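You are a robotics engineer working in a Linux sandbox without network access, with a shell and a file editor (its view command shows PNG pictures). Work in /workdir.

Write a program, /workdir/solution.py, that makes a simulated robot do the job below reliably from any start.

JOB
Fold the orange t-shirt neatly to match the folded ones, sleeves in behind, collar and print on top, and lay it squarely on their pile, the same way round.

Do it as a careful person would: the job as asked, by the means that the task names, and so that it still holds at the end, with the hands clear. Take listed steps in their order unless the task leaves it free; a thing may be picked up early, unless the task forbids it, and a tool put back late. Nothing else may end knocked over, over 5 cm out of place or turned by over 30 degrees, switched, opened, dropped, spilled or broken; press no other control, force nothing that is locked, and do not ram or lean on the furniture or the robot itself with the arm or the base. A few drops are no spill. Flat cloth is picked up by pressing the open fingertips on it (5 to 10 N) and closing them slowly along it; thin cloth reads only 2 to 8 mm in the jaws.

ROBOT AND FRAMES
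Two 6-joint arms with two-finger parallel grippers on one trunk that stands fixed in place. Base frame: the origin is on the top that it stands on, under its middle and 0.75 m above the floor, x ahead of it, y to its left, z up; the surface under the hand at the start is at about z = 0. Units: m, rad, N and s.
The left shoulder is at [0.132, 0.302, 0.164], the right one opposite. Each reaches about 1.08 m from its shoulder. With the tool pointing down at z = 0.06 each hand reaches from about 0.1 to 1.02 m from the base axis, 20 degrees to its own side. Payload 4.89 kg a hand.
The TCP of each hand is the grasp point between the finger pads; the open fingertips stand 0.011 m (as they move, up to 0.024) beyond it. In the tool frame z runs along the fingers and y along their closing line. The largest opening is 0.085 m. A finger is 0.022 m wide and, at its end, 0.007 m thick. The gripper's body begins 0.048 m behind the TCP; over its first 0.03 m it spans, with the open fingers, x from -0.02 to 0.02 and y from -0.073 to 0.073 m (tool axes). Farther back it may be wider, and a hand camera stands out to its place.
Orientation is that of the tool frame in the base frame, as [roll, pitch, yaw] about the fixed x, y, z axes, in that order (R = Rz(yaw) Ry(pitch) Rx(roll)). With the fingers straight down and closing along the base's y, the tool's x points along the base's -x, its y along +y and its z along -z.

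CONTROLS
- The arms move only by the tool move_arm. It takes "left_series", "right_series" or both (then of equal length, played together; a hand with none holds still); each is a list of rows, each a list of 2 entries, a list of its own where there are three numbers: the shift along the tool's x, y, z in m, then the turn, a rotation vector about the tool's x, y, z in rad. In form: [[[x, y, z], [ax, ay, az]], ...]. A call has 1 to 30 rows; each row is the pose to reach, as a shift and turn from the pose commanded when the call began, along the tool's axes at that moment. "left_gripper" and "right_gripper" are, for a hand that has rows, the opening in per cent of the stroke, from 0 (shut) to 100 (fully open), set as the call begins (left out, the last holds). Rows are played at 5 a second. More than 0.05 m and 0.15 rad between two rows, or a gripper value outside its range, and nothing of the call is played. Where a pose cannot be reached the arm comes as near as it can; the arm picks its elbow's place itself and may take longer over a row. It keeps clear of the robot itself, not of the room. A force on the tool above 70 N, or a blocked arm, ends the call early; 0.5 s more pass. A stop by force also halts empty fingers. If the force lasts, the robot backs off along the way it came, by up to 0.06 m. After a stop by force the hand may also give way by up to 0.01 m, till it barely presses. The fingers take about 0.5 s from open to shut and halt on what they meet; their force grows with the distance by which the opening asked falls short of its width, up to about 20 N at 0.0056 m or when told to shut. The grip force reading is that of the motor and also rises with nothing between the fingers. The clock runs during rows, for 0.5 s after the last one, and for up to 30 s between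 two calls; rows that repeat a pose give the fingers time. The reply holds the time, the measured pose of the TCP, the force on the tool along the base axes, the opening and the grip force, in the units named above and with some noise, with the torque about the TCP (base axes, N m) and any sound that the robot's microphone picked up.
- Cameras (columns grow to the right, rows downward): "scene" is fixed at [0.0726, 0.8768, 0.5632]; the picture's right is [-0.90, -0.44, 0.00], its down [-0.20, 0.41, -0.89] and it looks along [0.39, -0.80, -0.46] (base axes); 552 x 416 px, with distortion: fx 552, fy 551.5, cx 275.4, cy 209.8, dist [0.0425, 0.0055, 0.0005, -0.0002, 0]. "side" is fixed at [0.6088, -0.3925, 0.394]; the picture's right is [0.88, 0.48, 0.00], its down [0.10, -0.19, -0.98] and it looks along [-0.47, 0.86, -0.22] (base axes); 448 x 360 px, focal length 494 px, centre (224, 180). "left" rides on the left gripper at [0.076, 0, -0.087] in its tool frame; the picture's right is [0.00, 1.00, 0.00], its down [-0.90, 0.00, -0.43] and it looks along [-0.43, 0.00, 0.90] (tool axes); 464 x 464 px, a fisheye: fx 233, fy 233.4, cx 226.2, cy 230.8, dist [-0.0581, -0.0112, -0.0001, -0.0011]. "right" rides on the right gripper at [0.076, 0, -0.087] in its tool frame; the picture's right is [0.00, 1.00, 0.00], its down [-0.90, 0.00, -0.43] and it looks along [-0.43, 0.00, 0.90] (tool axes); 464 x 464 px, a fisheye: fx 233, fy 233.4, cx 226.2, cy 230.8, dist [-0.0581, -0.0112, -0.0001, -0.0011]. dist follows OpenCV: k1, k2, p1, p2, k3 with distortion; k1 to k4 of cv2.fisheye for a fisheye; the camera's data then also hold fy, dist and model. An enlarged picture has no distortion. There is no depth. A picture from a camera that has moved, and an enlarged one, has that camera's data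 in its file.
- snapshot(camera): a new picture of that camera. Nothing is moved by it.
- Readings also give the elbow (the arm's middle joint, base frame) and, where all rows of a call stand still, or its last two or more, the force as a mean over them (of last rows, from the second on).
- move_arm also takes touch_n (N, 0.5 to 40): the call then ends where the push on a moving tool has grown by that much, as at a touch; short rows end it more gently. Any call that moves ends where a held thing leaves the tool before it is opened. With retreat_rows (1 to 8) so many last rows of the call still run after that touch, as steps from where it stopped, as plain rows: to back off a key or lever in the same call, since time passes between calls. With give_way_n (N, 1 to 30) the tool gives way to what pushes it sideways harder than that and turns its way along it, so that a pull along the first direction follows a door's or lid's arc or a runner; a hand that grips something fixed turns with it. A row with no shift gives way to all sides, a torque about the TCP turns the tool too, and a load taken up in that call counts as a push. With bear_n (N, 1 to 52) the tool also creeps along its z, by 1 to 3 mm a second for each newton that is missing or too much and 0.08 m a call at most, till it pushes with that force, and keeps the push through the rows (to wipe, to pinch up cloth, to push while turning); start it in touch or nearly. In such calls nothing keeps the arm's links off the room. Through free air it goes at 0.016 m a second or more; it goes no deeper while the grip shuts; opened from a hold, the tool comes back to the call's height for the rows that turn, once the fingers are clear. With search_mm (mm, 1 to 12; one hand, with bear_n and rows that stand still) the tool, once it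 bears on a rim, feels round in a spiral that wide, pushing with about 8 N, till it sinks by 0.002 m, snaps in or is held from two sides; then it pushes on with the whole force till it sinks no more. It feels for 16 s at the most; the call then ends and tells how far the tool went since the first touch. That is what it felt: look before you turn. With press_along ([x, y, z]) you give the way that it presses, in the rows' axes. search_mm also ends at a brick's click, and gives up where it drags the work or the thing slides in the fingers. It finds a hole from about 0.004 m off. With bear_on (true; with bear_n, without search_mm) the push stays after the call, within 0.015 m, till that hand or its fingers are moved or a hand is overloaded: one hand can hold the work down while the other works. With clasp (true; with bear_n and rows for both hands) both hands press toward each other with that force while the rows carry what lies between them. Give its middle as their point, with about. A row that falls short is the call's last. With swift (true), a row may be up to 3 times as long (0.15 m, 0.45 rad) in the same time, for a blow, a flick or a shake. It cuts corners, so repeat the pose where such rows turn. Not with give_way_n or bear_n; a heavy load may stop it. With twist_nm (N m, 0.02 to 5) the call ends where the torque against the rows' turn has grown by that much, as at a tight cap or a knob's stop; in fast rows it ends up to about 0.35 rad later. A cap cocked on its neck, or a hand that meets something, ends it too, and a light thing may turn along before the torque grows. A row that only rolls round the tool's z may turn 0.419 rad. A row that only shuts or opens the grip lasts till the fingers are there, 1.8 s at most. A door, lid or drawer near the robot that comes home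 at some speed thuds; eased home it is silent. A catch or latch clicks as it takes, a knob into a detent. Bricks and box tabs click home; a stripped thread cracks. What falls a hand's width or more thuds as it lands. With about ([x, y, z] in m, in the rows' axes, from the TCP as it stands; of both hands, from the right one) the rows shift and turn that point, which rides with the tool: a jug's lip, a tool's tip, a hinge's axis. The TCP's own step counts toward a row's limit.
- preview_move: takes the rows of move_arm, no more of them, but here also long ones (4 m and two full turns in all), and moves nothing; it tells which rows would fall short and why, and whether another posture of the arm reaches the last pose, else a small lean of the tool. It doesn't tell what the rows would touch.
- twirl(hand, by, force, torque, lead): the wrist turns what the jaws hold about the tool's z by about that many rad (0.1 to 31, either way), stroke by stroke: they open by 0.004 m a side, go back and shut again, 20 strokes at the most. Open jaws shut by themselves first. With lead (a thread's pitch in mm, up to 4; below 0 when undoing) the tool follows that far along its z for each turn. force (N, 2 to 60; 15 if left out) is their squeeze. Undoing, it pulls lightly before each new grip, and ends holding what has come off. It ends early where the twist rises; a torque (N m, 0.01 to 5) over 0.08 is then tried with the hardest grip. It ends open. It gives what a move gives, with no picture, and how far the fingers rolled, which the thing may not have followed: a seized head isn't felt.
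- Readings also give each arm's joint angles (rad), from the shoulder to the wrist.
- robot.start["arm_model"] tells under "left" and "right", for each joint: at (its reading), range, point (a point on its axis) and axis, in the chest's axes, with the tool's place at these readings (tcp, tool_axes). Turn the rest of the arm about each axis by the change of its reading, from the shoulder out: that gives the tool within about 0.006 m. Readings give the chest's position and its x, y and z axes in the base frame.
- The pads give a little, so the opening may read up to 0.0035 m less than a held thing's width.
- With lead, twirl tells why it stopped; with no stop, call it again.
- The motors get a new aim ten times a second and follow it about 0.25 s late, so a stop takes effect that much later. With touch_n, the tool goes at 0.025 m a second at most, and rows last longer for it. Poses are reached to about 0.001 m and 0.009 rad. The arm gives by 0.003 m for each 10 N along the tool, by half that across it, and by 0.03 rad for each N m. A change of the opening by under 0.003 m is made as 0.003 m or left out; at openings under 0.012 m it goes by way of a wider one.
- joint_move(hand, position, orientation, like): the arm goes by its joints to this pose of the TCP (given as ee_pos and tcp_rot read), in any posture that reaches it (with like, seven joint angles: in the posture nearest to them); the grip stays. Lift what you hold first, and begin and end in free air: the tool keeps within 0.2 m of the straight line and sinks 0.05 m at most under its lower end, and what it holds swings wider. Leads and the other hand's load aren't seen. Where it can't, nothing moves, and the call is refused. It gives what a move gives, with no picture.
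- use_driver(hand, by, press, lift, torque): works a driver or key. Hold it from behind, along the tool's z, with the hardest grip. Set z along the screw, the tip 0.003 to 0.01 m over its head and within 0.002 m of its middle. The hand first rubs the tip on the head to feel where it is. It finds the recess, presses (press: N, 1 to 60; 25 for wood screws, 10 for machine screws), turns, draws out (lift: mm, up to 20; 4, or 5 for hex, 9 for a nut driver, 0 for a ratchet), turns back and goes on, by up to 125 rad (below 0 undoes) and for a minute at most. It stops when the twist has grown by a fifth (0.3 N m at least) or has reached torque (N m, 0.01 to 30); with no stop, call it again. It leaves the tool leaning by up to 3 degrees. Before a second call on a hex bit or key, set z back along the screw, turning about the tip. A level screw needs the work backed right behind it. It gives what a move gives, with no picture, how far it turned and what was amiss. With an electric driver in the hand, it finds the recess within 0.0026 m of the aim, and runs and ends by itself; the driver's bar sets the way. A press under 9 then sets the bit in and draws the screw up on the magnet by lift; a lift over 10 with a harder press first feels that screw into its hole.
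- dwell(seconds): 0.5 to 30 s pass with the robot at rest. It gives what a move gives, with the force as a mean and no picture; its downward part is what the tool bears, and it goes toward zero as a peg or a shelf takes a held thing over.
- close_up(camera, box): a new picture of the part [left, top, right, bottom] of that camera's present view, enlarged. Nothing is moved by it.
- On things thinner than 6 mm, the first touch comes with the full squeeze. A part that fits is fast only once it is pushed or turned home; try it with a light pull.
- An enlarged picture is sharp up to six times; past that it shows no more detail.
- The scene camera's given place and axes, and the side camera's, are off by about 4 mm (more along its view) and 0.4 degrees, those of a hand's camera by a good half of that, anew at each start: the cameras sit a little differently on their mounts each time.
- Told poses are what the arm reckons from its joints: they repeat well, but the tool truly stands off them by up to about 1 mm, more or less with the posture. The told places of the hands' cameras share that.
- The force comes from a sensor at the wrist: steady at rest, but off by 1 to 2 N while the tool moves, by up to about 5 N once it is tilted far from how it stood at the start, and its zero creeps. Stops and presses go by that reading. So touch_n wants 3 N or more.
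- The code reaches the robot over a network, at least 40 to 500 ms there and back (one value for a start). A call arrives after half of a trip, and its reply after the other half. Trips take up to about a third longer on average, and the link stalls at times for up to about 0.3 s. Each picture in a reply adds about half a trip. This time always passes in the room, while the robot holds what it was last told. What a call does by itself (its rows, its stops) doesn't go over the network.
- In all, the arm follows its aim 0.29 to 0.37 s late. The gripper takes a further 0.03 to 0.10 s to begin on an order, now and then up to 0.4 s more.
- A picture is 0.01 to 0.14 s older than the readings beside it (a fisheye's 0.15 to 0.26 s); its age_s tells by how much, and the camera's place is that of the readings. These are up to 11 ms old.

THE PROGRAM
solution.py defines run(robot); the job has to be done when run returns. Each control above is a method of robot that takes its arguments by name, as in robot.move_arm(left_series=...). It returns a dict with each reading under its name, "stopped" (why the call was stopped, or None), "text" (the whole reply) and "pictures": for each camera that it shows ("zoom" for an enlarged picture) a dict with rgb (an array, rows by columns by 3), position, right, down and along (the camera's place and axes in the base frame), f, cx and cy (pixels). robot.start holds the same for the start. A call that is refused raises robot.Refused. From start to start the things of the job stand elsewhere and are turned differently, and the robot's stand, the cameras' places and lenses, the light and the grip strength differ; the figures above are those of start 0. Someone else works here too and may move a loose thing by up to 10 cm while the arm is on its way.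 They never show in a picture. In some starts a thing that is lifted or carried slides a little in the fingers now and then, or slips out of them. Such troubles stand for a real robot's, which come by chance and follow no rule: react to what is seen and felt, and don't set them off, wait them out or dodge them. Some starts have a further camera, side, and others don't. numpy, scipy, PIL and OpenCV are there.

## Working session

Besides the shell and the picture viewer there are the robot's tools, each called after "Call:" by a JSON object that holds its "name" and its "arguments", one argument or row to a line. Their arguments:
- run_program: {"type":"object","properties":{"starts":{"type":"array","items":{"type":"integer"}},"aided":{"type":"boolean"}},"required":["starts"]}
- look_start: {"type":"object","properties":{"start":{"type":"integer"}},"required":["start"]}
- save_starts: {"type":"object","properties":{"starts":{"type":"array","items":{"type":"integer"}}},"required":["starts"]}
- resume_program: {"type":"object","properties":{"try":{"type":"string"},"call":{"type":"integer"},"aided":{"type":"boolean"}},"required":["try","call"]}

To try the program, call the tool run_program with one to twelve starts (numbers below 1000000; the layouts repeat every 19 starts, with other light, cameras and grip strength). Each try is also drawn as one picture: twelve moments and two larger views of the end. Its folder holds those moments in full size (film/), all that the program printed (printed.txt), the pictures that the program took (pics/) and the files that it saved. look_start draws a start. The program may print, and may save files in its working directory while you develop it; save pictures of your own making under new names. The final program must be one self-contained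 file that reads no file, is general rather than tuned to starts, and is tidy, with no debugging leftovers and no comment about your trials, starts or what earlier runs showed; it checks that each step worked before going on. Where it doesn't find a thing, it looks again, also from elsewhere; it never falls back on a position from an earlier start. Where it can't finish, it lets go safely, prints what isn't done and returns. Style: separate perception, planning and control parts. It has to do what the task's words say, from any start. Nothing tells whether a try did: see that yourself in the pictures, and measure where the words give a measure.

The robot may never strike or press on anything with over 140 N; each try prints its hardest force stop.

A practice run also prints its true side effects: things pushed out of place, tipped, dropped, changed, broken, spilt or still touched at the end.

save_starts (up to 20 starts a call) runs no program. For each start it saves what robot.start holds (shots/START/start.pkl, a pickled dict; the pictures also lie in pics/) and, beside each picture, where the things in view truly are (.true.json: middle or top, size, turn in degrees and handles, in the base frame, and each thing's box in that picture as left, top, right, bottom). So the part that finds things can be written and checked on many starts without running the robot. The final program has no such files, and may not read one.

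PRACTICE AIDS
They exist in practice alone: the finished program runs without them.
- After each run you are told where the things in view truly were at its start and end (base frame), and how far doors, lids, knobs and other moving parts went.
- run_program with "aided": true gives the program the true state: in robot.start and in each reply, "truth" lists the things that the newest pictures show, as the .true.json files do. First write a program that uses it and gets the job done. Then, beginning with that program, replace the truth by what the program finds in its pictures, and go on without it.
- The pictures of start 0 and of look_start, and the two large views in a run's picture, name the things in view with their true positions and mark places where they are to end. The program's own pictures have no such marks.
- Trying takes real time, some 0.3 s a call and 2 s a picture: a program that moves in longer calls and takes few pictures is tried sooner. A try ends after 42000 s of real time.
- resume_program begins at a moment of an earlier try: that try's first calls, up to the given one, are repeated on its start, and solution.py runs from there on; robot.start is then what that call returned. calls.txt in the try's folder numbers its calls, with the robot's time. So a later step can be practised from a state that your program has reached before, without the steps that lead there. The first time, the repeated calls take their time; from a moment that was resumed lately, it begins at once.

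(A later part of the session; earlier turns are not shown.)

```bash
cd /workdir; cat src/1_perception.py
```

```text
# ======================================================================================================
# Perception
# ======================================================================================================

CELL, MAP_CORNER, MAP_CELLS = 0.002, np.array([-0.55, -0.6]), 700
MAP = MAP_CORNER + CELL * np.dstack(np.meshgrid(np.arange(MAP_CELLS), np.arange(MAP_CELLS)))
FIELD_OF_VIEW = 1.03
FLAT, NEARLY_FLAT = 0.028, 0.05
POST_BALLS = np.concatenate([np.linspace((*first, radius), (*last, radius), count)
                             for (first, last, radius), count in zip(POST, (50, 1, 5, 1))])


def sample(image, points):
    """The values of a map at these places."""
    cells = (points - MAP_CORNER) / CELL
    return ndimage.map_coordinates(image, [cells[..., 1], cells[..., 0]], order=1, mode="nearest")


def morph(mask, operation, radius):
    kernel = cv2.getStructuringElement(cv2.MORPH_ELLIPSE, (2 * round(radius / CELL) + 1,) * 2)
    return cv2.morphologyEx(mask.astype(np.uint8), operation, kernel).astype(bool)


def distance_from(mask):
    """A map of the distance from a region, negative inside it."""
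    outside, inside = (cv2.distanceTransform(part.astype(np.uint8), cv2.DIST_L2, 5) for part in (~mask, mask))
    return CELL * np.where(mask, 0.5 - inside, outside - 0.5)


def box_distance(local, size):
    excess = np.abs(local) - size / 2
    return length(np.maximum(excess, 0)) + np.minimum(excess.max(-1), 0)


def hidden(camera, points, balls, radii):
    """Which points lie behind a ball as the camera sees them."""
    rays, offsets = points - camera[..., None, :], balls - camera[..., None, :]
    along = (rays / length(rays)[..., None]) @ np.swapaxes(offsets, -1, -2)
    tangent = (offsets ** 2).sum(-1) - radii ** 2
    return (along > np.sqrt(np.where(tangent > 0, tangent, np.inf))[..., None, :]).any(-1)


class View:
    """A hand camera's picture, redrawn from straight above as a map of a level plane."""

    def __init__(self, picture, arms, height):
        camera = np.asarray(picture["position"])
        self.camera, self.level = camera, height
        points = np.dstack([MAP, np.full(MAP.shape[:2], height)])
        axes = np.array([picture["right"], picture["down"], picture["along"]])
        x, y, z = np.moveaxis((points - camera) @ axes.T, -1, 0)
        radius = np.hypot(x, y) + 1e-9
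        angle = np.arctan2(radius, z)
        scale = angle * np.polyval([*picture["dist"][::-1], 1.0], angle ** 2) / radius
        column, row = picture["cx"] + picture["f"] * scale * x, picture["cy"] + picture["fy"] * scale * y
        rgb = cv2.GaussianBlur(picture["rgb"].astype(np.float32), (0, 0), 0.7)
        self.rgb = cv2.remap(rgb, column.astype(np.float32), row.astype(np.float32), cv2.INTER_LINEAR)
        self.redness = (self.rgb[..., 0] - self.rgb[..., 1]) / (self.rgb[..., 0] + self.rgb[..., 1] + 10)

        balls = np.concatenate([*arms, POST_BALLS[:, :3]])
        radii = 1.08 * np.concatenate([BALL_RADII, BALL_RADII, POST_BALLS[:, 3]])
        covered = hidden(camera, points[2::4, 2::4].reshape(-1, 3), balls, radii).reshape(MAP_CELLS // 4, -1)
        in_picture = (np.minimum(column, row) > 0) & (column < rgb.shape[1] - 1) & (row < rgb.shape[0] - 1)
        self.seen = (angle < FIELD_OF_VIEW) & in_picture & ~covered.repeat(4, 0).repeat(4, 1)

    def places(self, height, points=MAP):
        """Where the things at these points of the map lie if they are at this height."""
        return self.camera[:2] + (points - self.camera[:2]) * (self.camera[2] - height) / (self.camera[2] - self.level)


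class Table:
    """The table's edges, each as (outward direction, distance from the origin, whether a sill adjoins it)."""

    def __init__(self, edges):
        self.edges = edges

    def inside(self, points, sill=0.0):
        depths = [edge + sill * has_sill - points @ outward for outward, edge, has_sill in self.edges]
        return np.min(depths + [np.ones(points.shape[:-1])], axis=0)

    def window_gap(self, points):
        low, high = HANDLE_HEIGHTS
        off_handle = np.maximum(low - points[..., 2], points[..., 2] - high)
        setback = np.interp(off_handle, (0.0, 0.06), (HANDLE_SETBACK, WINDOW_SETBACK))
        gaps = [edge + setback - points[..., :2] @ outward for outward, edge, has_sill in self.edges if has_sill]
        return np.min(gaps + [np.ones(points.shape[:-1])], axis=0)


def table_direction(views):
    """The direction of the longest straight line on which the table's grey gives way to the floor's brown."""
    places, normals = [], []
    for view in views:
        floor = cv2.GaussianBlur(np.clip(view.redness, 0.05, 0.18), (0, 0), 2.5)
        slope = np.dstack(np.gradient(floor)[::-1])
        edge = (length(slope) > 0.012) & morph(view.seen, cv2.MORPH_ERODE, 0.012)
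        places.append(MAP[edge])
        normals.append(heading(slope[edge]))
    places, normals = np.concatenate(places), np.concatenate(normals)

    def support(angle):
        offsets = places[np.abs(wrap(normals - angle)) < 0.2] @ unit(angle)
        return (np.histogram(offsets, np.arange(0.0, 1.0, 0.004))[0].astype(float) ** 2).sum()

    return max(np.radians(np.arange(0, 360, 0.5)), key=support)


def find_edge(views, angle):
    """The nearest long, straight edge of the table in this direction, or None. The floor is redder than the
    table; the sill is brighter and less green, which tells its edge from that of a patch of sunlight."""
    distances, across = np.arange(0.06, 0.95, CELL), np.arange(-0.8, 0.8, 0.005)
    points = turned(np.dstack(np.meshgrid(distances, across)), angle)
    on_map = (np.abs(points - MAP.mean((0, 1))) < CELL * MAP_CELLS / 2).all(-1)
    floor, sill = False, False
    for view in views:
        red, green, blue = np.log(cv2.GaussianBlur(view.rgb, (0, 0), 1.5) + 6).transpose(2, 0, 1)
        values = np.array([sample(image, points) for image in (view.redness, green, green - (red + blue) / 2)])
        seen = on_map & (sample(view.seen.astype(np.float32), points) > 0.99)
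        usable = np.roll(seen, -4, -1) & np.roll(seen & (values[0] < 0.09), 4, -1)
        steps = usable * (np.roll(values, -4, -1) - np.roll(values, 4, -1))
        redder, brighter, greener = ndimage.uniform_filter1d(steps, 16, axis=1)
        floor = floor | (usable & (redder > 0.07) & (brighter < 0))
        sill = sill | (usable & (brighter > 0.15) & (greener < -0.008))
    floor, sill = (ndimage.grey_opening(ndimage.grey_closing(votes, (9, 1)), (40, 1), mode="constant").sum(0)
                   for votes in (floor, sill))
    support = np.maximum(floor, sill)
    if support.max() < 64:
        return None
    first = np.argmax(support >= 64)
    near = slice(max(first - 4, 0), first + 12)
    weight = np.maximum(support[near] - 0.5 * support[near].max(), 0)
    return unit(angle), np.average(distances[near], weights=weight), bool(sill[near].max() > floor[near].max())


def find_table(views):
    direction = table_direction(views)
    edges = [find_edge(views, direction + quarter * QUARTER) for quarter in range(4)]
    return Table([edge for edge in edges if edge is not None])


class Cloth:
    """One connected piece of orange cloth in a view, with the white print that shows on it."""

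    def __init__(self, contour, pale, view):
        self.mask = cv2.fillPoly(np.zeros(pale.shape, np.uint8), [contour], 1).astype(bool)
        self.view = view
        self.outline = MAP_CORNER + CELL * contour[:, 0]
        self.centre = MAP[self.mask].mean(0)
        self.area = self.mask.sum() * CELL ** 2
        self.span = 2 * CELL * cv2.minEnclosingCircle(contour)[1]
        self.unseen = 1 - view.seen[morph(self.mask, cv2.MORPH_DILATE, 0.006) & ~self.mask].mean()
        inner = morph(self.mask, cv2.MORPH_ERODE, 0.008)
        self.inner, self.white = MAP[inner], MAP[inner & pale & view.seen]

    def farthest(self, angle):
        return self.outline[np.argmax(self.outline @ unit(angle))]

    def surroundings(self, margin):
        return np.array([self.farthest(angle) + margin * unit(angle) for angle in np.arange(16) * np.pi / 8])


def redder_than_table(view, table):
    grey = view.redness[view.seen & (table.inside(view.places(0.0)) > 0) & (view.redness < 0.12)]
    return view.redness - (np.median(grey) if len(grey) else 0.0)


def cloth_colours(view, table):
    """Where the view shows orange cloth on the table or its sill, with its sheen and glare, and where the view is
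    pale. Light bleaches the cloth, so bright places need less redness."""
    on_top, on_top_or_sill = (view.seen & (table.inside(view.places(0.0), sill) > 0.004) for sill in (0.0, 0.1))
    red, redness = view.rgb[..., 0], redder_than_table(view, table)
    pale = redness < np.interp(red, (228, 252), (0.19, 0.07))
    bright = np.percentile(np.append(red[on_top & (redness > 0.19)], 255), 80)
    sheen = redness > np.interp(red / bright, (0.85, 1.0), (0.19, 0.09))
    orange = (sheen | ~pale) & (on_top | (on_top_or_sill & (redness > 0.14)))
    glare = ndimage.label((red > max(235, 0.96 * red.max())) & ~orange)[0]
    orange |= (glare > 0) & ~np.isin(glare, glare[distance_from(orange) > 0.06])
    return morph(morph(orange, cv2.MORPH_CLOSE, 0.008), cv2.MORPH_OPEN, 0.004), pale


def find_cloths(view, table, without=None):
    mask, pale = cloth_colours(view, table)
    if without is not None:
        for height in np.linspace(0.0, PILE_TOP, 3):
            mask &= box_distance(without.frame.to_local(view.places(height)), without.size) > 0.008
        mask = morph(mask, cv2.MORPH_OPEN, 0.006)
    contours = cv2.findContours(mask.astype(np.uint8), cv2.RETR_EXTERNAL, cv2.CHAIN_APPROX_NONE)[0]
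    return [Cloth(contour, pale, view) for contour in contours if cv2.contourArea(contour) * CELL ** 2 > 0.012]


def find_clutter(views, table, cloths):
    """A map of the red and green things on the table other than the cloths."""
    clutter = np.zeros(MAP.shape[:2], bool)
    for view in views:
        red_or_green = np.abs(redder_than_table(view, table)) > 0.1
        clutter |= red_or_green & morph(view.seen, cv2.MORPH_ERODE, 0.02) & (table.inside(MAP) > 0.03)
    for cloth in cloths:
        clutter &= distance_from(cloth.mask) > 0.04
    return clutter


def has_moved(cloth, view, table, place):
    """Whether the cloth's edge around a place is no longer where it was."""
    around = view.seen & cloth.view.seen & (length(MAP - place) < 0.07)
    changed = around & (cloth_colours(view, table)[0] != cloth.mask)
    return morph(changed, cv2.MORPH_OPEN, 0.012).any()


def fit_packet(cloth, expected=None):
    """The rectangle that a folded shirt makes, or None. Where no heading is expected, its collar is taken to
    be on the short side away from its print."""
    _, size, degrees = cv2.minAreaRect((1000 * cloth.outline).astype(np.float32))
    angles = np.radians(degrees) + QUARTER * np.arange(4)
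    if len(cloth.white) * CELL ** 2 < 0.0015:
        return None
    if expected is None:
        angles, expected = angles[int(size[1] > size[0])::2], heading(cloth.centre - cloth.white.mean(0))
    guess = [*cloth.centre, angles[np.argmax(np.cos(angles - expected))], *PACKET_SIZE]
    fit = optimize.least_squares(lambda box: box_distance(Frame(box[:2], box[2]).to_local(cloth.outline), box[3:]),
                                 guess, loss="soft_l1", f_scale=0.002)
    if np.median(np.abs(fit.fun)) > 0.004 or np.abs(fit.x[3:] - PACKET_SIZE).max() > 0.04:
        return None
    return Packet(Frame(fit.x[:2], wrap(fit.x[2])), fit.x[3:])


def find_cuff(heap):
    """The middle of a heap, and the direction in which a cuff sticks out of its bulk."""
    bulk = morph(heap.mask, cv2.MORPH_OPEN, 0.056)
    if not bulk.any():
        return heap.centre, 0.0
    middle, beyond = MAP[bulk].mean(0), np.maximum(distance_from(bulk)[heap.mask], 0)
    directions = heading(MAP[heap.mask] - middle)
    angles = np.radians(np.arange(0, 360, 2))
    weights = [beyond @ np.exp(-(wrap(directions - angle) / 0.35) ** 2) for angle in angles]
    return middle, angles[np.argmax(weights)]


def shirt_outline(folded):
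    """Points on the outline of the shirt without its sleeves, with the given sides (+1, -1) folded in. While one
    side lies open, that one tells where the middle is, and the fold is left out."""
    points = []
    for side in (1, -1):
        lines = [((0.0, 0.0), (0.0, HEM_HALF)), BODY_SIDE, SHOULDER_LINE]
        if side in folded:
            lines = [((0.0, 0.0), (0.0, FOLD_LINE - 0.015)), (SHOULDER_LINE[0], (0.425, 0.07))]
            lines += [((0.0, FOLD_LINE), (0.4, FOLD_LINE))] * (-side in folded)
        points += [np.linspace(a, b, round(length(np.subtract(b, a)) / 0.012)) * (1, side) for a, b in lines]
    return np.concatenate(points)


def fit_shirt(cloth, guess=None, folded=()):
    """The frame of the spread shirt, from its hem toward its collar, and how far the outline is off at worst."""
    distance, outline = distance_from(cloth.mask), shirt_outline(folded)
    angles = np.radians(np.arange(0, 360, 20)) if guess is None else [guess.angle]
    starts = [[*(cloth.centre - 0.225 * unit(angle)), angle] for angle in angles]
    starts += [] if guess is None else [[*guess.origin, guess.angle]]
    fits = [optimize.least_squares(lambda pose: sample(distance, Frame(pose[:2], pose[2]).to_base(outline)), start,
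                                   loss="soft_l1", f_scale=0.004, x_scale=(1, 1, 5), diff_step=1e-4) for start in starts]
    best = min(fits, key=lambda fit: fit.cost)
    return Frame(best.x[:2], wrap(best.x[2])), np.percentile(np.abs(best.fun), 96)


def find_lie(cloth, expected):
    """The frame of a shirt that may lie any way round, and its misfit. A rumpled shirt looks much the same from
    both ends, so the expected frame stands unless another fits well."""
    near, anywhere = fit_shirt(cloth, expected), fit_shirt(cloth)
    return anywhere if near[1] > NEARLY_FLAT or anywhere[1] < min(FLAT, near[1] - 0.002) else near


def lie_apart(frame, other):
    """How far hem or collar of a spread shirt would have to go from one frame to the other."""
    ends = ((0.0, 0.0), (BODY_LENGTH, 0.0))
    return length(frame.to_base(ends) - other.to_base(ends)).max()


def is_face_up(cloth, frame):
    on_chest = box_distance(frame.to_local(cloth.white) - PRINT_MIDDLE, PRINT_SIZE) < 0
    return on_chest.sum() * CELL ** 2 > 0.0032


def hem_corners(cloth, frame):
    """The left and the right end of the spread shirt's hem."""
    return np.array([cloth.farthest(frame.angle + np.pi - side * QUARTER / 2) for side in (1, -1)])


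def find_hem(cloth):
    """The two ends of a straight edge that is as long as the hem and square to its sides, or None.
    Seen from that edge into the cloth, the left end comes first."""
    if cloth.area < 0.068:
        return None
    run = np.concatenate([[0], np.cumsum(length(np.diff(cloth.outline, axis=0)))])
    outline = np.stack([np.interp(np.arange(0, run[-1], 0.004), run, axis) for axis in cloth.outline.T], axis=-1)
    if cv2.contourArea(outline.astype(np.float32), oriented=True) < 0:
        outline = outline[::-1]
    turn = wrap(heading(np.roll(outline, -12, 0) - outline) - heading(outline - np.roll(outline, 12, 0)))
    corners = np.flatnonzero((turn == ndimage.maximum_filter1d(turn, 25, mode="wrap")) & (turn > 0.85))
    best, least = None, 0.075
    for first, last in zip(corners, np.roll(corners, -1)):
        chord = outline[last] - outline[first]
        frame = Frame(outline[first] + chord / 2, heading(chord) + QUARTER)
        local, count = frame.to_local(np.roll(outline, -first, 0)), (last - first) % len(outline)
        sides = local.take([-15, -30, count + 15, count + 30], axis=0, mode="wrap")
        square = np.array([(0.06, 1), (0.12, 1), (0.06, -1), (0.12, -1)]) * (1, length(chord) / 2)
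        misfit = 0.6 * abs(length(chord) - 2 * HEM_HALF) + np.abs(local[:count + 1, 0]).max() + length(sides - square).mean()
        if misfit < least:
            best, least = outline[[first, last]], misfit
    return best


def side_edges(cloth, frame, side):
    """The hem's corner and the sleeve's end on one side of the spread shirt, in its frame."""
    outline = frame.to_local(cloth.outline)
    corner = outline[np.argmax(outline @ (-1, side))] + (0.012, 0.0)
    sleeve = outline[np.abs(outline[:, 0] - SLEEVE_MIDDLE) < 0.025]
    return [corner, sleeve[np.argmax(side * sleeve[:, 1])]]


def overhangs(cloth, frame, side):
    """Where cloth sticks out beyond the fold line of one side: at most one place on each half, in its frame."""
    outline = frame.to_local(cloth.outline)
    beyond = outline[(side * outline[:, 1] > FOLD_LINE + 0.018) & (outline[:, 0] < 0.38)]
    if not len(beyond):
        return []
    farthest = beyond[np.argmax(side * beyond[:, 1])]
    others = beyond[np.abs(beyond[:, 0] - farthest[0]) > 0.2]
    return [farthest] + ([others[np.argmax(side * others[:, 1])]] if len(others) else [])


def shoulder_edges(cloth, frame):
    """The upper edge of the narrow-folded shirt on both sides of its collar, in its frame."""
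    outline = frame.to_local(cloth.outline)
    return [(outline[np.abs(outline[:, 1] - across) < 0.004, 0].max(initial=0.38), across)
            for across in (SHOULDER_PINCH, -SHOULDER_PINCH)]


def by_its_collar(stack, packet):
    """The packet, shifted lengthwise to where its collar shows. The rest of it doesn't stand out from the pile."""
    end = packet.frame.to_local(stack.outline)[:, 0].max() - COLLAR_TIPS
    return Packet(Frame(packet.frame.to_base((end - packet.size[0] / 2, 0.0)), packet.frame.angle), packet.size)


def worst_overhang(stack, pile):
    """How far cloth hangs over the pile at most, where, and which of its sides, counted from the collar."""
    sides = unit(QUARTER * np.arange(4))
    edges = np.abs(sides) @ pile.size / 2 + (COLLAR_TIPS, 0, 0, 0)
    beyond = np.min([pile.frame.to_local(stack.view.places(height, stack.outline)) @ sides.T - edges
                     for height in (0.0, STACKED_LEVEL)], axis=0)
    point, side = np.unravel_index(np.argmax(beyond), beyond.shape)
    return beyond[point, side], stack.outline[point], side
```

```bash
cd /workdir; sed -n 1,300p src/2_planning.py
```

```text
# ======================================================================================================
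# Planning
# ======================================================================================================

LEAST_GAP, WANTED_GAP, CRAMPED = 0.006, 0.04, 8.0
ROW_SHIFT, ROW_TURN = 0.046, 0.145
PINCH_HEIGHT, TRAVEL_HEIGHT, CLEAR_HEIGHT, STANDBY_HEIGHT = 0.026, 0.115, 0.18, 0.42
LEANS = 0.1 * np.array([pair for pair in itertools.product(range(-5, 6), repeat=2) if np.hypot(*pair) < 5.2])
TRAILER, HANDOVER, TOW_HEIGHT, CROSSING_HEIGHT = 0.155, 0.33, 0.045, 0.14
STROKING_OPENING = 0.06


@dataclass
class Room:
    """The table, the pile and a map of the distance from other things."""

    table: Table
    pile: Packet
    clutter: np.ndarray

    def free(self, points):
        """How far these places on the table are from the robot's feet and from other things."""
        post = [post_gap(np.insert(points, 2, z, axis=-1)) for z in (0.0, 0.095)]
        feet = [length(points - SHOULDER[hand][:2]) - BALL_RADII[0] for hand in HANDS]
        return np.min(post + feet + [sample(self.clutter, points)], axis=0)

    def off_pile(self, points):
        return box_distance(self.pile.frame.to_local(points), self.pile.size)

    def pinchable(self, place, others, berth=0.0):
        """This place, or else the nearest of the others at which the fingers keep off the sill and the pile, and
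        the given berth from everything else."""
        places = np.vstack([place, others])
        barred = (self.table.inside(places) < 0.016) | (self.off_pile(places) < 0.05) | (self.free(places) < berth)
        return places[np.argmin(length(places - place) + barred)]


class Grip(enum.Enum):
    PINCH = "flat cloth on the table"
    FEEL = "flat cloth at an unknown height"
    CLUTCH = "cloth that stands in a heap"
    STROKE = "cloth that is only touched"


@dataclass
class Move:
    """What is to be done with the cloth. Each option has one track of poses for every place to be pinched, and
    costs by the reluctance more than the one before it. The openings are those for taking and for letting go."""

    options: list
    opening: float
    release: float
    grip: Grip = Grip.PINCH
    reluctance: float = 0.5
    stretch: bool = False
    undo_on_slip: bool = False


@dataclass
class Carry:
    """A move given to the hands. Their paths run from above the cloth onto it, and end with two poses off it."""

    paths: dict
    standby: dict
    cost: float
    gap: float


def grid(along, across):
    return np.array(list(itertools.product(along, across)), float)


def around(place, margin):
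    return place + grid((-margin, margin), (-margin, margin))


def search(cost, guesses, spread, rounds=7, count=150):
    """The cheapest of many candidates that are scattered ever more closely round the best ones so far."""
    random, best = np.random.default_rng(0), np.asarray(guesses, float)
    for scale in np.geomspace(1.0, 0.12, rounds):
        parents = best[random.integers(len(best), size=count)]
        candidates = np.concatenate([best, parents + scale * np.asarray(spread) * random.normal(size=parents.shape)])
        costs = cost(candidates)
        best = candidates[np.argsort(costs)[:8]]
    return best[0], costs.min()


def subdivide(knots, rows=1):
    """Poses between these knots, at most so many rows of a call apart."""
    knots = np.asarray(knots, float)
    steps = np.diff(knots, axis=0)
    sizes = np.maximum(length(steps[..., :3]) / ROW_SHIFT, (np.abs(steps[..., 3]) + length(steps[..., 4:])) / ROW_TURN)
    counts = np.ceil(sizes.reshape(len(steps), -1).max(-1) / rows + 1e-9).astype(int)
    return np.concatenate([knots[:1]] + [np.linspace(a, b, n + 1)[1:] for a, b, n in zip(knots, knots[1:], counts)])


def lifted(pose, height):
    return np.array([*pose[:2], max(pose[2], height), *pose[3:]])


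# ---------------------------------------- Room for the arms -------------------------------------------

def crowding(gap):
    return 300 * shortfall(gap, WANTED_GAP) ** 2 + 1e4 * shortfall(gap, WANTED_GAP / 2) ** 2


def arm_gap(hand, poses, table):
    """An arm's balls, and its least gap to the post, the window, its own links and its joints' limits."""
    balls, slack = arm_balls(hand, poses)
    arm = balls[..., ARM_BALLS, :]
    around = np.minimum(post_gap(arm) - BERTH_RADII[ARM_BALLS], table.window_gap(arm) - BALL_RADII[ARM_BALLS]).min(-1)
    own = ball_gap(balls[..., WRIST_BALLS, :], BERTH_RADII[WRIST_BALLS] + 0.007, balls[..., NEAR_BALLS, :], BERTH_RADII[NEAR_BALLS])
    return balls, np.min([slack, around, own], axis=0)


def arms_apart(balls, other_balls):
    return ball_gap(balls, BERTH_RADII, other_balls, BERTH_RADII)


def both_gaps(poses, table):
    """The gaps of each arm and between them, for poses whose last axis but one runs over the hands."""
    (left, left_gap), (right, right_gap) = (arm_gap(hand, poses[..., i, :], table) for i, hand in enumerate(HANDS))
    return np.array([left_gap, right_gap, arms_apart(left, right)])


def waypoints(hand, first, last):
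    """Pairs of poses between two others: on the straight line or round the shoulder, setting out early or late."""
    shares = np.array([(1 / 3, 2 / 3), (0, 0), (0, 0.5), (0.5, 1), (1, 1)])
    straight, ends = first + shares[..., None] * (last - first), np.array([first[:2], last[:2]])
    swings, reaches = (np.interp(shares, (0, 1), values) for values in (swing_to(hand, ends), length(ends - SHOULDER[hand][:2])))
    return [*straight, *np.dstack([SHOULDER[hand][:2] + reaches[..., None] * unit(swings), straight[..., 2:]])]


def plan_transit(start, goal, table):
    """Paths for both empty hands that stay above the cloth and clear of everything, or None."""
    start, goal = (np.array([poses[hand] for hand in HANDS]) for poses in (start, {**start, **goal}))
    first = np.array([lifted(pose, TRAVEL_HEIGHT) for pose in start])

    def cost(between):
        knots = np.insert(between, [0, 2], [first, goal], axis=1)
        poses = np.concatenate([np.linspace(knots[:, i], knots[:, i + 1], 15, axis=1)[:, 1:] for i in range(3)], axis=1)
        steps = np.diff(knots, axis=1)
        way = (length(steps[..., :3]) + 0.25 * length(steps[..., 3:])).sum((1, 2))
        awkward = 100 * shortfall(between[..., 2], TRAVEL_HEIGHT) + 10 * shortfall(0.6, length(between[..., 4:]))
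        return crowding(both_gaps(poses, table)).sum((0, 2)) + 0.5 * way + awkward.sum((1, 2))

    guesses = [np.stack(pair, axis=1) for pair in itertools.product(*map(waypoints, HANDS, first, goal))]
    wanted, between = min(both_gaps(np.array([start, goal]), table).min(), WANTED_GAP) - 0.012, []
    for spread in (0.0, 0.5, 1.0, 1.5):
        if spread:
            between = search(cost, guesses, spread * np.array([0.08, 0.08, 0.08, 0.3, 0.15, 0.15]), count=60)[0]
            guesses = [between, *guesses[::7]]
        rows = subdivide([start, first, *between, goal])
        if both_gaps(rows, table).min() > wanted:
            break
    paths = dict(zip(HANDS, rows.swapaxes(0, 1)))
    for hand, path in paths.items():
        off_window = (table.window_gap(arm_balls(hand, path)[0]) - BALL_RADII)[:, ARM_BALLS].min(-1)
        if off_window.min() < min(off_window[0] - 0.005, 0.0):
            return None
    return paths


def plan_retreat(poses, table):
    """Poses near the present ones in which both arms have more room."""
    now = np.array([poses[hand] for hand in HANDS])

    def cost(shifts):
        return (crowding(both_gaps(now + shifts, table) - 0.02).sum(0) + 100 * (shifts ** 2).sum((1, 2))
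                + 100 * shortfall(shifts[..., 2], 0.0).sum(1))

    return dict(zip(HANDS, now + search(cost, [0 * now], (0.02, 0.02, 0.02, 0, 0, 0), rounds=4, count=60)[0]))


def camera_of(poses):
    axes = tool_axes(poses)
    return poses[..., :3] + axes @ CAMERA_PLACE, axes


def plan_standby(hand, pose, other_poses, table, watched=None):
    """A pose for the idle hand, out of the other's way and out of its sight of the watched points, and its cost."""
    other_balls = arm_balls(OTHER[hand], other_poses)[0]

    def cost(poses):
        balls, gap = arm_gap(hand, poses, table)
        apart = arms_apart(balls[:, None], other_balls).min(-1) - 0.03
        beside = length(poses[:, None, :2] - other_poses[:, :2]).min(-1)
        total = crowding(gap - 0.01) + crowding(apart) + 10 * shortfall(beside, 0.28) ** 2
        if watched is not None:
            total += 10 * hidden(camera_of(other_poses)[0], watched, balls, BALL_RADII + 0.01).mean(-1)
        astray = shortfall(table.inside(poses[:, :2]), -0.15) + shortfall(poses[:, 0], 0.1)
        return total + 5 * astray + 0.2 * length(poses[:, :2] - pose[:2]) + 0.05 * np.abs(poses[:, 3] - pose[3])

    guesses = [(*pose[:2], STANDBY_HEIGHT, pose[3], 0, 0)] + [
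        (*(SHOULDER[hand][:2] + reach * unit(swing)), STANDBY_HEIGHT, pose[3] + follow * (swing - swing_to(hand, pose)), 0, 0)
        for swing in SIDE[hand] * np.linspace(-3.6, 1.2, 13) for reach in (0.3, 0.45) for follow in (0, 1)]
    return search(cost, guesses, (0.08, 0.08, 0, 0.6, 0, 0), rounds=4, count=60)


def plan_view(places, poses, table, tried=()):
    """The hand that sees all these places best, and poses for it and the other. Tried poses are avoided."""
    points, middle = np.insert(places, 2, 0.0, axis=-1), (places.min(0) + places.max(0)) / 2

    def cost(hand, views):
        (camera, axes), (balls, gap) = camera_of(views), arm_gap(hand, views, table)
        rays = (points - camera[:, None]) @ axes
        off_axis = np.arccos(rays @ CAMERA_AXIS / length(rays) / length(CAMERA_AXIS))
        cut_off = shortfall(FIELD_OF_VIEW - 0.07, off_axis) + shortfall(0.5, np.arctan2(-rays[..., 0], rays[..., 2]))
        behind = hidden(camera, points, balls[:, :WRIST_BALLS.start], BALL_RADII[:WRIST_BALLS.start] + 0.008)
        behind |= hidden(camera, points, POST_BALLS[::2, :3], POST_BALLS[::2, 3] + 0.008)
        slant = length(camera[:, :2] - middle) / camera[:, 2]
        way = length(views[:, :3] - poses[hand][:3]) + 0.25 * np.abs(views[:, 3] - poses[hand][3])
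        repeated = sum(shortfall(length(views[:, :2] - pose[:2]), 0.15) for pose in tried)
        return (crowding(gap - 0.01) + 8 * cut_off.max(-1) + 6 * behind.mean(-1) + 3 * slant ** 2 + 8 * repeated
                + 3 * (camera[:, 2] - 0.4) ** 2 + 10 * shortfall(views[:, 2], 0.26) + 0.15 * way
                + 0.4 * (views[:, 4:] ** 2).sum(-1))

    choices = []
    for hand in HANDS:
        yaws = swing_to(hand, middle) + np.linspace(-2.4, 2.4, 13)
        guesses = [(*(middle + CAMERA_PLACE[0] * unit(yaw)), 0.38, yaw, 0, 0) for yaw in yaws]
        view, total = search(lambda views: cost(hand, views), guesses, (0.06, 0.06, 0.05, 0.3, 0.15, 0.15), count=200)
        standby, more = plan_standby(OTHER[hand], poses[OTHER[hand]], view[None], table, points)
        choices.append((total + more, hand, {hand: view, OTHER[hand]: standby}))
    return min(choices)[1:]


class Leaning:
    """The ways in which a hand may lean about its fingertips along a track. Where they touch, both have to."""

    def __init__(self, hand, track, table, touching=None):
        self.poses = np.repeat(track[:, None], len(LEANS), axis=1)
        leans = turned(LEANS, track[:, None, 3])
        self.poses[..., :2] += CLOSED_TIPS * leans
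        self.poses[..., 4:] += leans
        self.balls, self.gaps = arm_gap(hand, self.poses, table)
        self.costs = crowding(self.gaps) + 2 * (LEANS ** 2).sum(-1) + 10 * shortfall(0.65, length(self.poses[..., 4:]))
        if touching is None:
            self.costs[0, LEANS.any(-1)] = np.inf
        else:
            self.costs[touching] += np.where(LEANS[:, 1] == 0, 3 * LEANS[:, 0] ** 2, np.inf)

    def best(self, other_balls=None):
        """The cheapest run of leans beside the other arm: its poses, balls, cost and least gap."""
        apart = np.ones_like(self.gaps) if other_balls is None else arms_apart(self.balls, other_balls[:, None])
        costs, changes = self.costs + crowding(apart), 3 * ((LEANS[:, None] - LEANS) ** 2).sum(-1)
        totals = [costs[0]]
        for cost in costs[1:]:
            totals.append(cost + (totals[-1] + changes).min(-1))
        picks = [np.argmin(totals[-1])]
        for total in totals[-2::-1]:
            picks.insert(0, np.argmin(total + changes[picks[0]]))
        run = np.arange(len(picks)), picks
        return self.poses[run], self.balls[run], totals[-1].min(), min(self.gaps[run].min(), apart[run].min())


def lean_together(leanings):
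    """A carry by one hand or by two that lean in turn to make room for each other."""
    runs = {hand: leaning.best() for hand, leaning in leanings.items()}
    if len(runs) == 2 and arms_apart(runs["left"][1], runs["right"][1]).min() < WANTED_GAP:
        for hand in HANDS * 2:
            runs[hand] = leanings[hand].best(runs[OTHER[hand]][1])
    paths, _, costs, gaps = zip(*runs.values())
    return Carry(dict(zip(runs, paths)), {}, sum(costs), min(gaps))


def with_leaving(track):
    """A track with two more poses that draw the opened fingers forward and up out of the cloth."""
    last = track[-1]
    forward = unit(heading(last - track[-2]))
    out = last + (*(0.02 * forward), 0.04, 0, 0, 0)
    return np.vstack([track, out, lifted(out, out[2] + 0.06) * (1, 1, 1, 1, 0.5, 0.5)])


def carries_of(tracks, table, grip=Grip.PINCH):
    """Every way to share these tracks among the hands and to turn the hands on them."""
    leanings, touching = {}, slice(1, -2) if grip is Grip.STROKE else 1
    for (index, track), hand in itertools.product(enumerate(tracks), HANDS):
        track = with_leaving(np.vstack([track[0] + (0, 0, 0.09, 0, 0, 0), track]))
        roll = np.mean(swing_to(hand, track) - track[:, 3]) / np.pi
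        turns = [(0, 0, 0, np.pi * halves, 0, 0) for halves in (np.floor(roll), np.floor(roll) + 1)]
        leanings[index, hand] = [Leaning(hand, track + turn, table, touching) for turn in turns]
    return [lean_together(dict(zip(hands, choice))) for hands in itertools.permutations(HANDS, len(tracks))
            for choice in itertools.product(*(leanings[key] for key in enumerate(hands)))]


def best_carry(move, poses, table):
    """The option, the hands and their turns with which a move has the most room."""
    carries = []
    for rank, tracks in enumerate(move.options):
        for carry in carries_of(tracks, table, move.grip):
            turning = sum(abs(path[0, 3] - poses[hand][3]) for hand, path in carry.paths.items())
            carry.cost += move.reluctance * rank + 0.03 * turning + (np.inf if carry.gap < LEAST_GAP else 0.0)
            carries.append(carry)
        if min(carry.cost for carry in carries) < move.reluctance * (rank + 1) + 1:
            break
    return min(carries, key=lambda carry: carry.cost)


def plan_carry(moves, poses, table):
```

```bash
cd /workdir; sed -n 301,540p src/2_planning.py
```

```text
    """The first of these moves that has ample room, or else the least cramped one, and its carry."""
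    choices = []
    for move in moves:
        choices.append((move, best_carry(move, poses, table)))
        if choices[-1][1].cost < CRAMPED:
            break
    move, carry = min(choices, key=lambda choice: choice[1].cost)
    if carry.cost == np.inf:
        raise Trouble("the arms have no room to handle the shirt where it lies")
    for hand in set(HANDS) - set(carry.paths):
        carry.standby[hand] = plan_standby(hand, poses[hand], carry.paths[OTHER[hand]], table)[0]
    return move, carry


def narrowed(paths, apart, table):
    """These paths of both hands, drawn together wherever they are farther apart than given."""
    middle, half = (paths["left"] + paths["right"]) / 2, (paths["left"] - paths["right"]) / 2
    half[:, :2] *= np.minimum(apart / 2 / length(half[:, :2]), 1.0)[:, None]
    return lean_together({hand: Leaning(hand, middle + SIDE[hand] * half, table) for hand in HANDS}).paths


# ---------------------------------------- What the cloth is to do -------------------------------------

def plan_lane(room):
    """Where the shirt is to be spread: a frame at its hem, pointing to its collar and on toward the pile."""
    pile = room.pile.frame
    entry = pile.to_base((0.25, 0.0))

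    def cost(lanes):
        def at(along, across):
            return lanes[:, None, :2] + turned(grid(along, across), lanes[:, None, 2])

        swept = np.hstack([at(np.linspace(0.0, 0.37, 7), np.linspace(-0.21, 0.21, 7)), at((0.44,), np.linspace(-0.14, 0.14, 5))])
        spans = np.hstack([length(at((0.0, 0.2, 0.42), (0.0,)) - SHOULDER[hand][:2]) for hand in HANDS])
        margins = (room.table.inside(at((0.0, 0.4), (-HEM_HALF, HEM_HALF))),
                   room.table.inside(at((0.27, 0.38), (-SLEEVE_END, SLEEVE_END)), sill=0.06),
                   room.free(swept) + 0.01, room.off_pile(swept), spans - 0.2, 0.84 - spans)
        least = np.array([margin.min(-1) for margin in margins])
        cramped = (400 * shortfall(least, 0.05) ** 2 + 5000 * shortfall(least, 0.015) ** 2).sum(0)
        onward = heading(entry - at((0.215,), (0.0,))[:, 0])
        bends = wrap(onward - lanes[:, 2]) ** 2 + wrap(pile.angle + np.pi - onward) ** 2
        return cramped + 0.4 * bends - 2.5 * np.minimum(np.abs(np.cos(lanes[:, 2])), 0.6)

    def folding_cost(lane):
        cloth = lane.to_base(grid((0.012, SLEEVE_MIDDLE), np.linspace(-0.2, 0.2, 81)))
        moves = [plan_half_fold(grid((0.42,), (SHOULDER_PINCH, -SHOULDER_PINCH)), lane)] + [
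            plan_side_fold([(0.012, side * HEM_HALF), (SLEEVE_MIDDLE, side * SLEEVE_END)], cloth, lane, side, room) for side in (1, -1)]
        return sum(min(carry.cost for tracks in move.options[:2] for carry in carries_of(tracks, room.table)) for move in moves)

    places = grid(np.arange(0.1, 0.75, 0.03), np.arange(-0.5, 0.5, 0.03))
    found = [search(cost, np.insert(places, 2, angle, axis=1), (0.02, 0.02, 0.03)) for angle in np.radians(np.arange(-180, 180, 10))]
    lanes = [(total, Frame(lane[:2], lane[2])) for lane, total in sorted(found, key=lambda pair: pair[1])[:8]]
    return min(lanes, key=lambda pair: pair[0] + 0.6 * folding_cost(pair[1]))[1]


def plan_draw_out(heap, lane, room):
    """Lift the heap by its middle and drag it along the lane, with the side of its cuff to the right."""
    middle, cuff = find_cuff(heap)
    middle, turn = room.pinchable(middle, heap.inner), wrap(lane.angle - cuff + 0.84)
    way = [lane.pose(along, 0.0, z, QUARTER) for along, z in ((0.11, 0.36), (0.1, 0.29), (0.38, 0.06))]
    yaws = lane.angle + QUARTER - np.array([turn, turn - np.copysign(2 * np.pi, turn)])
    return Move([[subdivide([(*middle, 0.09, yaw, 0, 0), (*middle, 0.22, yaw, 0, 0), *way], rows=2)] for yaw in yaws], STROKE, 0.07, Grip.CLUTCH)


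def pair_tracks(left, right, lane, way, yaw):
    """Tracks for two pinches that are lifted and then carried abreast in the lane. Each knot of the way has
    the place of their middle, along and across, their height and their distance from it."""
    start, half = Frame((left + right) / 2, heading(right - left) + QUARTER), length(right - left) / 2
    angle = start.angle + wrap(lane.angle - start.angle)
    knots = [(*start.to_base((along, 0.0)), z, start.angle, half, 0) for along, z in ((0.0, PINCH_HEIGHT), (0.03, 0.11))]
    knots += [(*lane.to_base((along, across)), z, angle, apart, 0) for along, across, z, apart in way]
    x, y, z, angle, half, zero = subdivide(knots, rows=2).T
    return [np.stack([x - side * half * np.sin(angle), y + side * half * np.cos(angle), z, angle + yaw, zero, zero], -1)
            for side in (1, -1)]


def plan_corner_lift(cloth, side, lane, room):
    """Lift the cloth by the two corners on the side that points this way, stretch it, and drag it along the lane
    so that its other face is up."""
    corners = [cloth.farthest(side + turn) for turn in (-QUARTER / 2, QUARTER / 2)]
    left, right = (room.pinchable(corner + 0.018 * unit(heading(cloth.centre - corner)), cloth.inner) for corner in corners)
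    way = ((0.12, 0.48, length(right - left) / 2 + 0.015), (0.12, 0.48, 0.21), (0.0, 0.46, 0.21), (0.02, 0.41, 0.21),
           (0.22, 0.2, 0.19), (0.36, 0.06, 0.15))
    ways = [[(along, skew * (0.26 - along), z, half) for along, z, half in way] for skew in (0.0, 0.25, -0.25)]
    return Move([pair_tracks(left, right, lane, way, QUARTER) for way in ways], 0.05, 0.04, stretch=True)


def plan_hem_lift(cloth, hem, lane, room):
    """Lift the shirt by the ends of its hem till it hangs free, and lay it down along the lane."""
    frame, half = Frame(hem.mean(0), heading(hem[1] - hem[0]) + QUARTER), length(hem[1] - hem[0]) / 2
    left, right = (room.pinchable(frame.to_base((0.008, side * (half - 0.018))), cloth.inner) for side in (1, -1))
    way = [(0.3, 0.42, 0.018), (0.37, 0.57, 0.018), *[(0.43, 0.56, 0.018)] * 4, (0.42, 0.44, 0.018), (0.048, 0.06, 0.018),
           (0.008, 0.032, 0.028)]
    way = [(along, 0.0, z, min(HEM_HALF, half + 0.04) - inset) for along, z, inset in way]
    return Move([pair_tracks(left, right, lane, way, 0.0)], 0.04, 0.03)


def plan_spreading(cloth, frame, lane, room):
    """Moves that may bring the shirt nearer to lying flat and face down in the lane, the most promising first.
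    The frame is given where it lies nearly flat."""
    if cloth.span < HEAP_SPAN:
        return [plan_draw_out(cloth, lane, room)]
    hem, moves = find_hem(cloth) if frame is None else hem_corners(cloth, frame), []
    if hem is not None and np.cos(heading(hem[1] - hem[0]) + QUARTER - lane.angle) > -0.35:
        moves = [plan_hem_lift(cloth, hem, lane, room)]
        if frame is not None and is_face_up(cloth, frame):
            crosswise = {side: Frame(lane.to_base((0.21, 0.19 * side)), lane.angle - side * QUARTER) for side in (1, -1)}
            moves = [plan_corner_lift(cloth, frame.angle + side * QUARTER, way, room) for side, way in crosswise.items()]
    moves += [plan_corner_lift(cloth, lane.angle + np.pi + turn, lane, room) for turn in (0.0, 0.7, -0.7)]
    return moves + [plan_draw_out(cloth, lane, room)]


def turn_choices(turns, count):
    """The ways to turn so many hands by these angles, the slightest first."""
    return sorted(itertools.product(turns, repeat=count), key=length)


def fold_track(first, last, yaw, rise, landing, rows):
    """An arc from one place to another on which the wrist comes to lead the fingers."""
    turn = np.linspace(0, np.pi, rows + 1)[:, None]
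    share = (1 - np.cos(turn)) / 2
    z = PINCH_HEIGHT + share * (landing - PINCH_HEIGHT) + rise * np.sin(turn)
    return np.hstack([first + share * (last - first), z, yaw + 0 * z, 0.47 * turn / np.pi * unit(heading(last - first))])


def plan_side_fold(edges, cloth, frame, side, room, berth=0.0):
    """Fold one side over its fold line by these places on its edge, given in the shirt's frame, or by other points
    of the cloth. Fingers that are turned to close across the flap gather it up, so they take it less far."""
    def track(first, turn):
        along, across = frame.to_local(first)
        flap = max(side * across - FOLD_LINE, 0.01)
        last = frame.to_base((along, side * (FOLD_LINE - flap + min(0.05 * np.sin(turn) ** 2, flap))))
        return fold_track(first, last, frame.angle + turn, 0.8 * max(flap, 0.02), 0.036, 10)

    pinches = [room.pinchable(frame.to_base(np.subtract(edge, (0.0, 0.011 * side))), cloth, berth) for edge in edges]
    choices = turn_choices((0.0, -0.4, 0.4, QUARTER), len(edges))
    return Move([[track(pinch, turn) for pinch, turn in zip(pinches, turns)] for turns in choices], 0.035, 0.03)


def plan_half_fold(shoulders, frame):
    """Bring the shoulders, given in the shirt's frame, over onto the hem. The outer fingertips are tipped down to
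    the table, and the hands may be turned toward the corners."""
    def track(along, across, turn):
        side = np.sign(across)
        first, last = frame.to_base([(along - 0.012, across), (BODY_LENGTH + 0.002 - along, across + 0.006 * side)])
        poses = fold_track(first, last, frame.angle + QUARTER + side * turn, 0.09, 0.048, 18)
        poses[:, 4:] += np.outer(np.linspace(0.12, 0.0, len(poses)), unit(frame.angle + side * turn))
        return poses

    choices = turn_choices((0.0, 0.4, -0.35, 0.8), 2)
    options = [[track(*shoulder, turn) for shoulder, turn in zip(shoulders, turns)] for turns in choices]
    return Move(options, 0.04, 0.06, reluctance=0.25, undo_on_slip=True)


def tow_course(packet, room):
    """Places and headings for a hand that draws the packet by its fold onto the pile. The packet follows like a
    trailer. The course is given by its length and by how far the hand steers off the packet's heading."""
    pile = room.pile
    first, start = packet.frame.angle + np.pi, packet.frame.to_base((0.008 - packet.size[0] / 2, 0.0))
    last, goal = first + wrap(pile.frame.angle - packet.frame.angle), pile.frame.to_base((0.025 - pile.size[0] / 2, 0.0))
    shares, body = np.linspace(0, 1, 41), grid((0.0, -0.1, -0.2), (-0.09, 0.09))

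    def course(numbers):
        step = numbers[0] / (len(shares) - 1)
        steering = np.interp(shares[1:], np.linspace(0, 1, len(numbers) - 1), numbers[1:]) * np.minimum(numbers[0] * shares[1:] / 0.04, 1)
        angles = first + np.cumsum([0, *np.sin(steering)]) * step / TRAILER
        return np.cumsum([start, *step * unit((angles[1:] + angles[:-1]) / 2 + steering)], axis=0), angles, steering

    def faults(numbers):
        places, angles, steering = course(numbers)
        outline, remaining = places[:, None] + turned(body, angles[:, None]), numbers[0] * (1 - shares)
        lined_up = np.interp(remaining, (0.0, 0.1, 0.22, 0.36), (1.0, 0.6, 0.3, 0.0))
        margins = (room.free(outline) - 0.015, room.table.inside(outline) - 0.01, room.free(places)[:, None] - 0.1,
                   (room.off_pile(outline) - 0.02) * np.interp(remaining, (0.28, 0.4), (0.0, 1.0))[:, None])
        return np.concatenate([200 * (places[-1] - goal), [12 * (angles[-1] - last), numbers[0]],
                               np.sqrt(numbers[0]) * np.concatenate([0.2 * steering, 5 * lined_up * (angles - last)]),
                               0.6 * np.diff(steering), *(20 * shortfall(margin, 0.0).ravel() for margin in margins)])

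    direct = length(goal - start)
    limits = [direct] + [-1.35] * 12, [direct + 0.6] + [1.35] * 12
    guesses = [[direct + detour, *(np.linspace(swerve, -swerve, 12) + np.clip((last - first) * TRAILER / (direct + detour), -0.6, 0.6))]
               for detour, swerve in ((0.05, 0.0), (0.25, 0.6), (0.25, -0.6))]
    best = min((optimize.least_squares(faults, guess, bounds=limits, max_nfev=50) for guess in guesses), key=lambda fit: fit.cost)
    places, angles, _ = course(best.x)
    return places + np.outer(shares, goal - places[-1]), angles


def plan_tow(packet, room):
    """Slide the packet along the table, and lift its front well over the pile's edge. Where that is cramped for
    one hand, stop short of the pile for the other to take over."""
    places, angles = tow_course(packet, room)
    way = np.concatenate([[0], np.cumsum(length(np.diff(places, axis=0)))])
    front = places[:, None] + turned(grid((0.0, -0.07), (-0.09, 0.0, 0.09)), angles[:, None])
    nearness = np.minimum.accumulate(room.off_pile(front).min(-1))
    heights = np.minimum(np.interp(nearness, (0.015, 0.09), (CROSSING_HEIGHT, TOW_HEIGHT)),
                         np.interp(way[-1] - way, (0.0, 0.04, 0.15), (0.085, 0.105, CROSSING_HEIGHT)))
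    at_pile, options = room.off_pile(places[0]) < 0.045, []
    for end in [way[-1]] + [way[-1] - HANDOVER] * int(way[-1] > HANDOVER + 0.15):
        steps = np.linspace(0, end, round(end / 0.025) + 2)
        x, y, z, yaw = (np.interp(steps, way, values) for values in (*places.T, heights, angles + QUARTER))
        z = np.minimum(z if end == way[-1] else TOW_HEIGHT, PINCH_HEIGHT + at_pile * PILE_TOP + 1.5 * steps)
        options.append([np.stack([x, y, z, yaw, 0 * z, 0 * z], axis=-1)])
    return Move(options, 0.05, 0.05, Grip.FEEL if at_pile else Grip.PINCH, reluctance=3.5)


def towed(packet, tow, place):
    """Where the packet should lie after the towing hand has let go of it at this place."""
    course = tow.options[0][0]
    angle = course[np.argmin(length(course[:, :2] - place)), 3] + QUARTER
    return Packet(Frame(place + (packet.size[0] / 2 - 0.02) * unit(angle), angle), packet.size)


def plan_patting(pile):
    """Press the packet flat on the pile with the open fingertips, from its fold toward its collar."""
    z = PILE_TOP + 0.012 + fingertip_reach(STROKING_OPENING, 0.0)
    pats = np.array([[pile.frame.pose(along, 0.0, z + above) for above in (0.045, 0.02, 0.0, 0.0, 0.0, 0.05)]
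                     for along in (-0.07, -0.02, 0.02, 0.06)])
    return Move([[np.vstack(pats[:count])] for count in (4, 3, 2)], STROKING_OPENING, STROKING_OPENING, Grip.STROKE, 3.0)


def plan_tuck(place, side, pile):
    """Push cloth that hangs over this side of the pile back onto it, with the open fingers side by side."""
    frame, z = Frame(pile.frame.origin, pile.frame.angle + side * QUARTER), PILE_TOP + 0.004 + fingertip_reach(STROKING_OPENING, 0.0)
    (out, across), (edge, half) = frame.to_local(place), np.roll(pile.size / 2, side)
    inmost = edge - 0.012 + 1.5 * COLLAR_TIPS * (side == 0)
    options = [[np.array([frame.pose(along, np.clip(across, inset - half, half - inset), z)
                          for along in (*np.linspace(out + 0.03, inmost, 6), inmost, inmost + 0.015)])]
               for inset in (0.04, 0.06, 0.08)]
    return Move(options, STROKING_OPENING, STROKING_OPENING, Grip.STROKE, 3.0)
```

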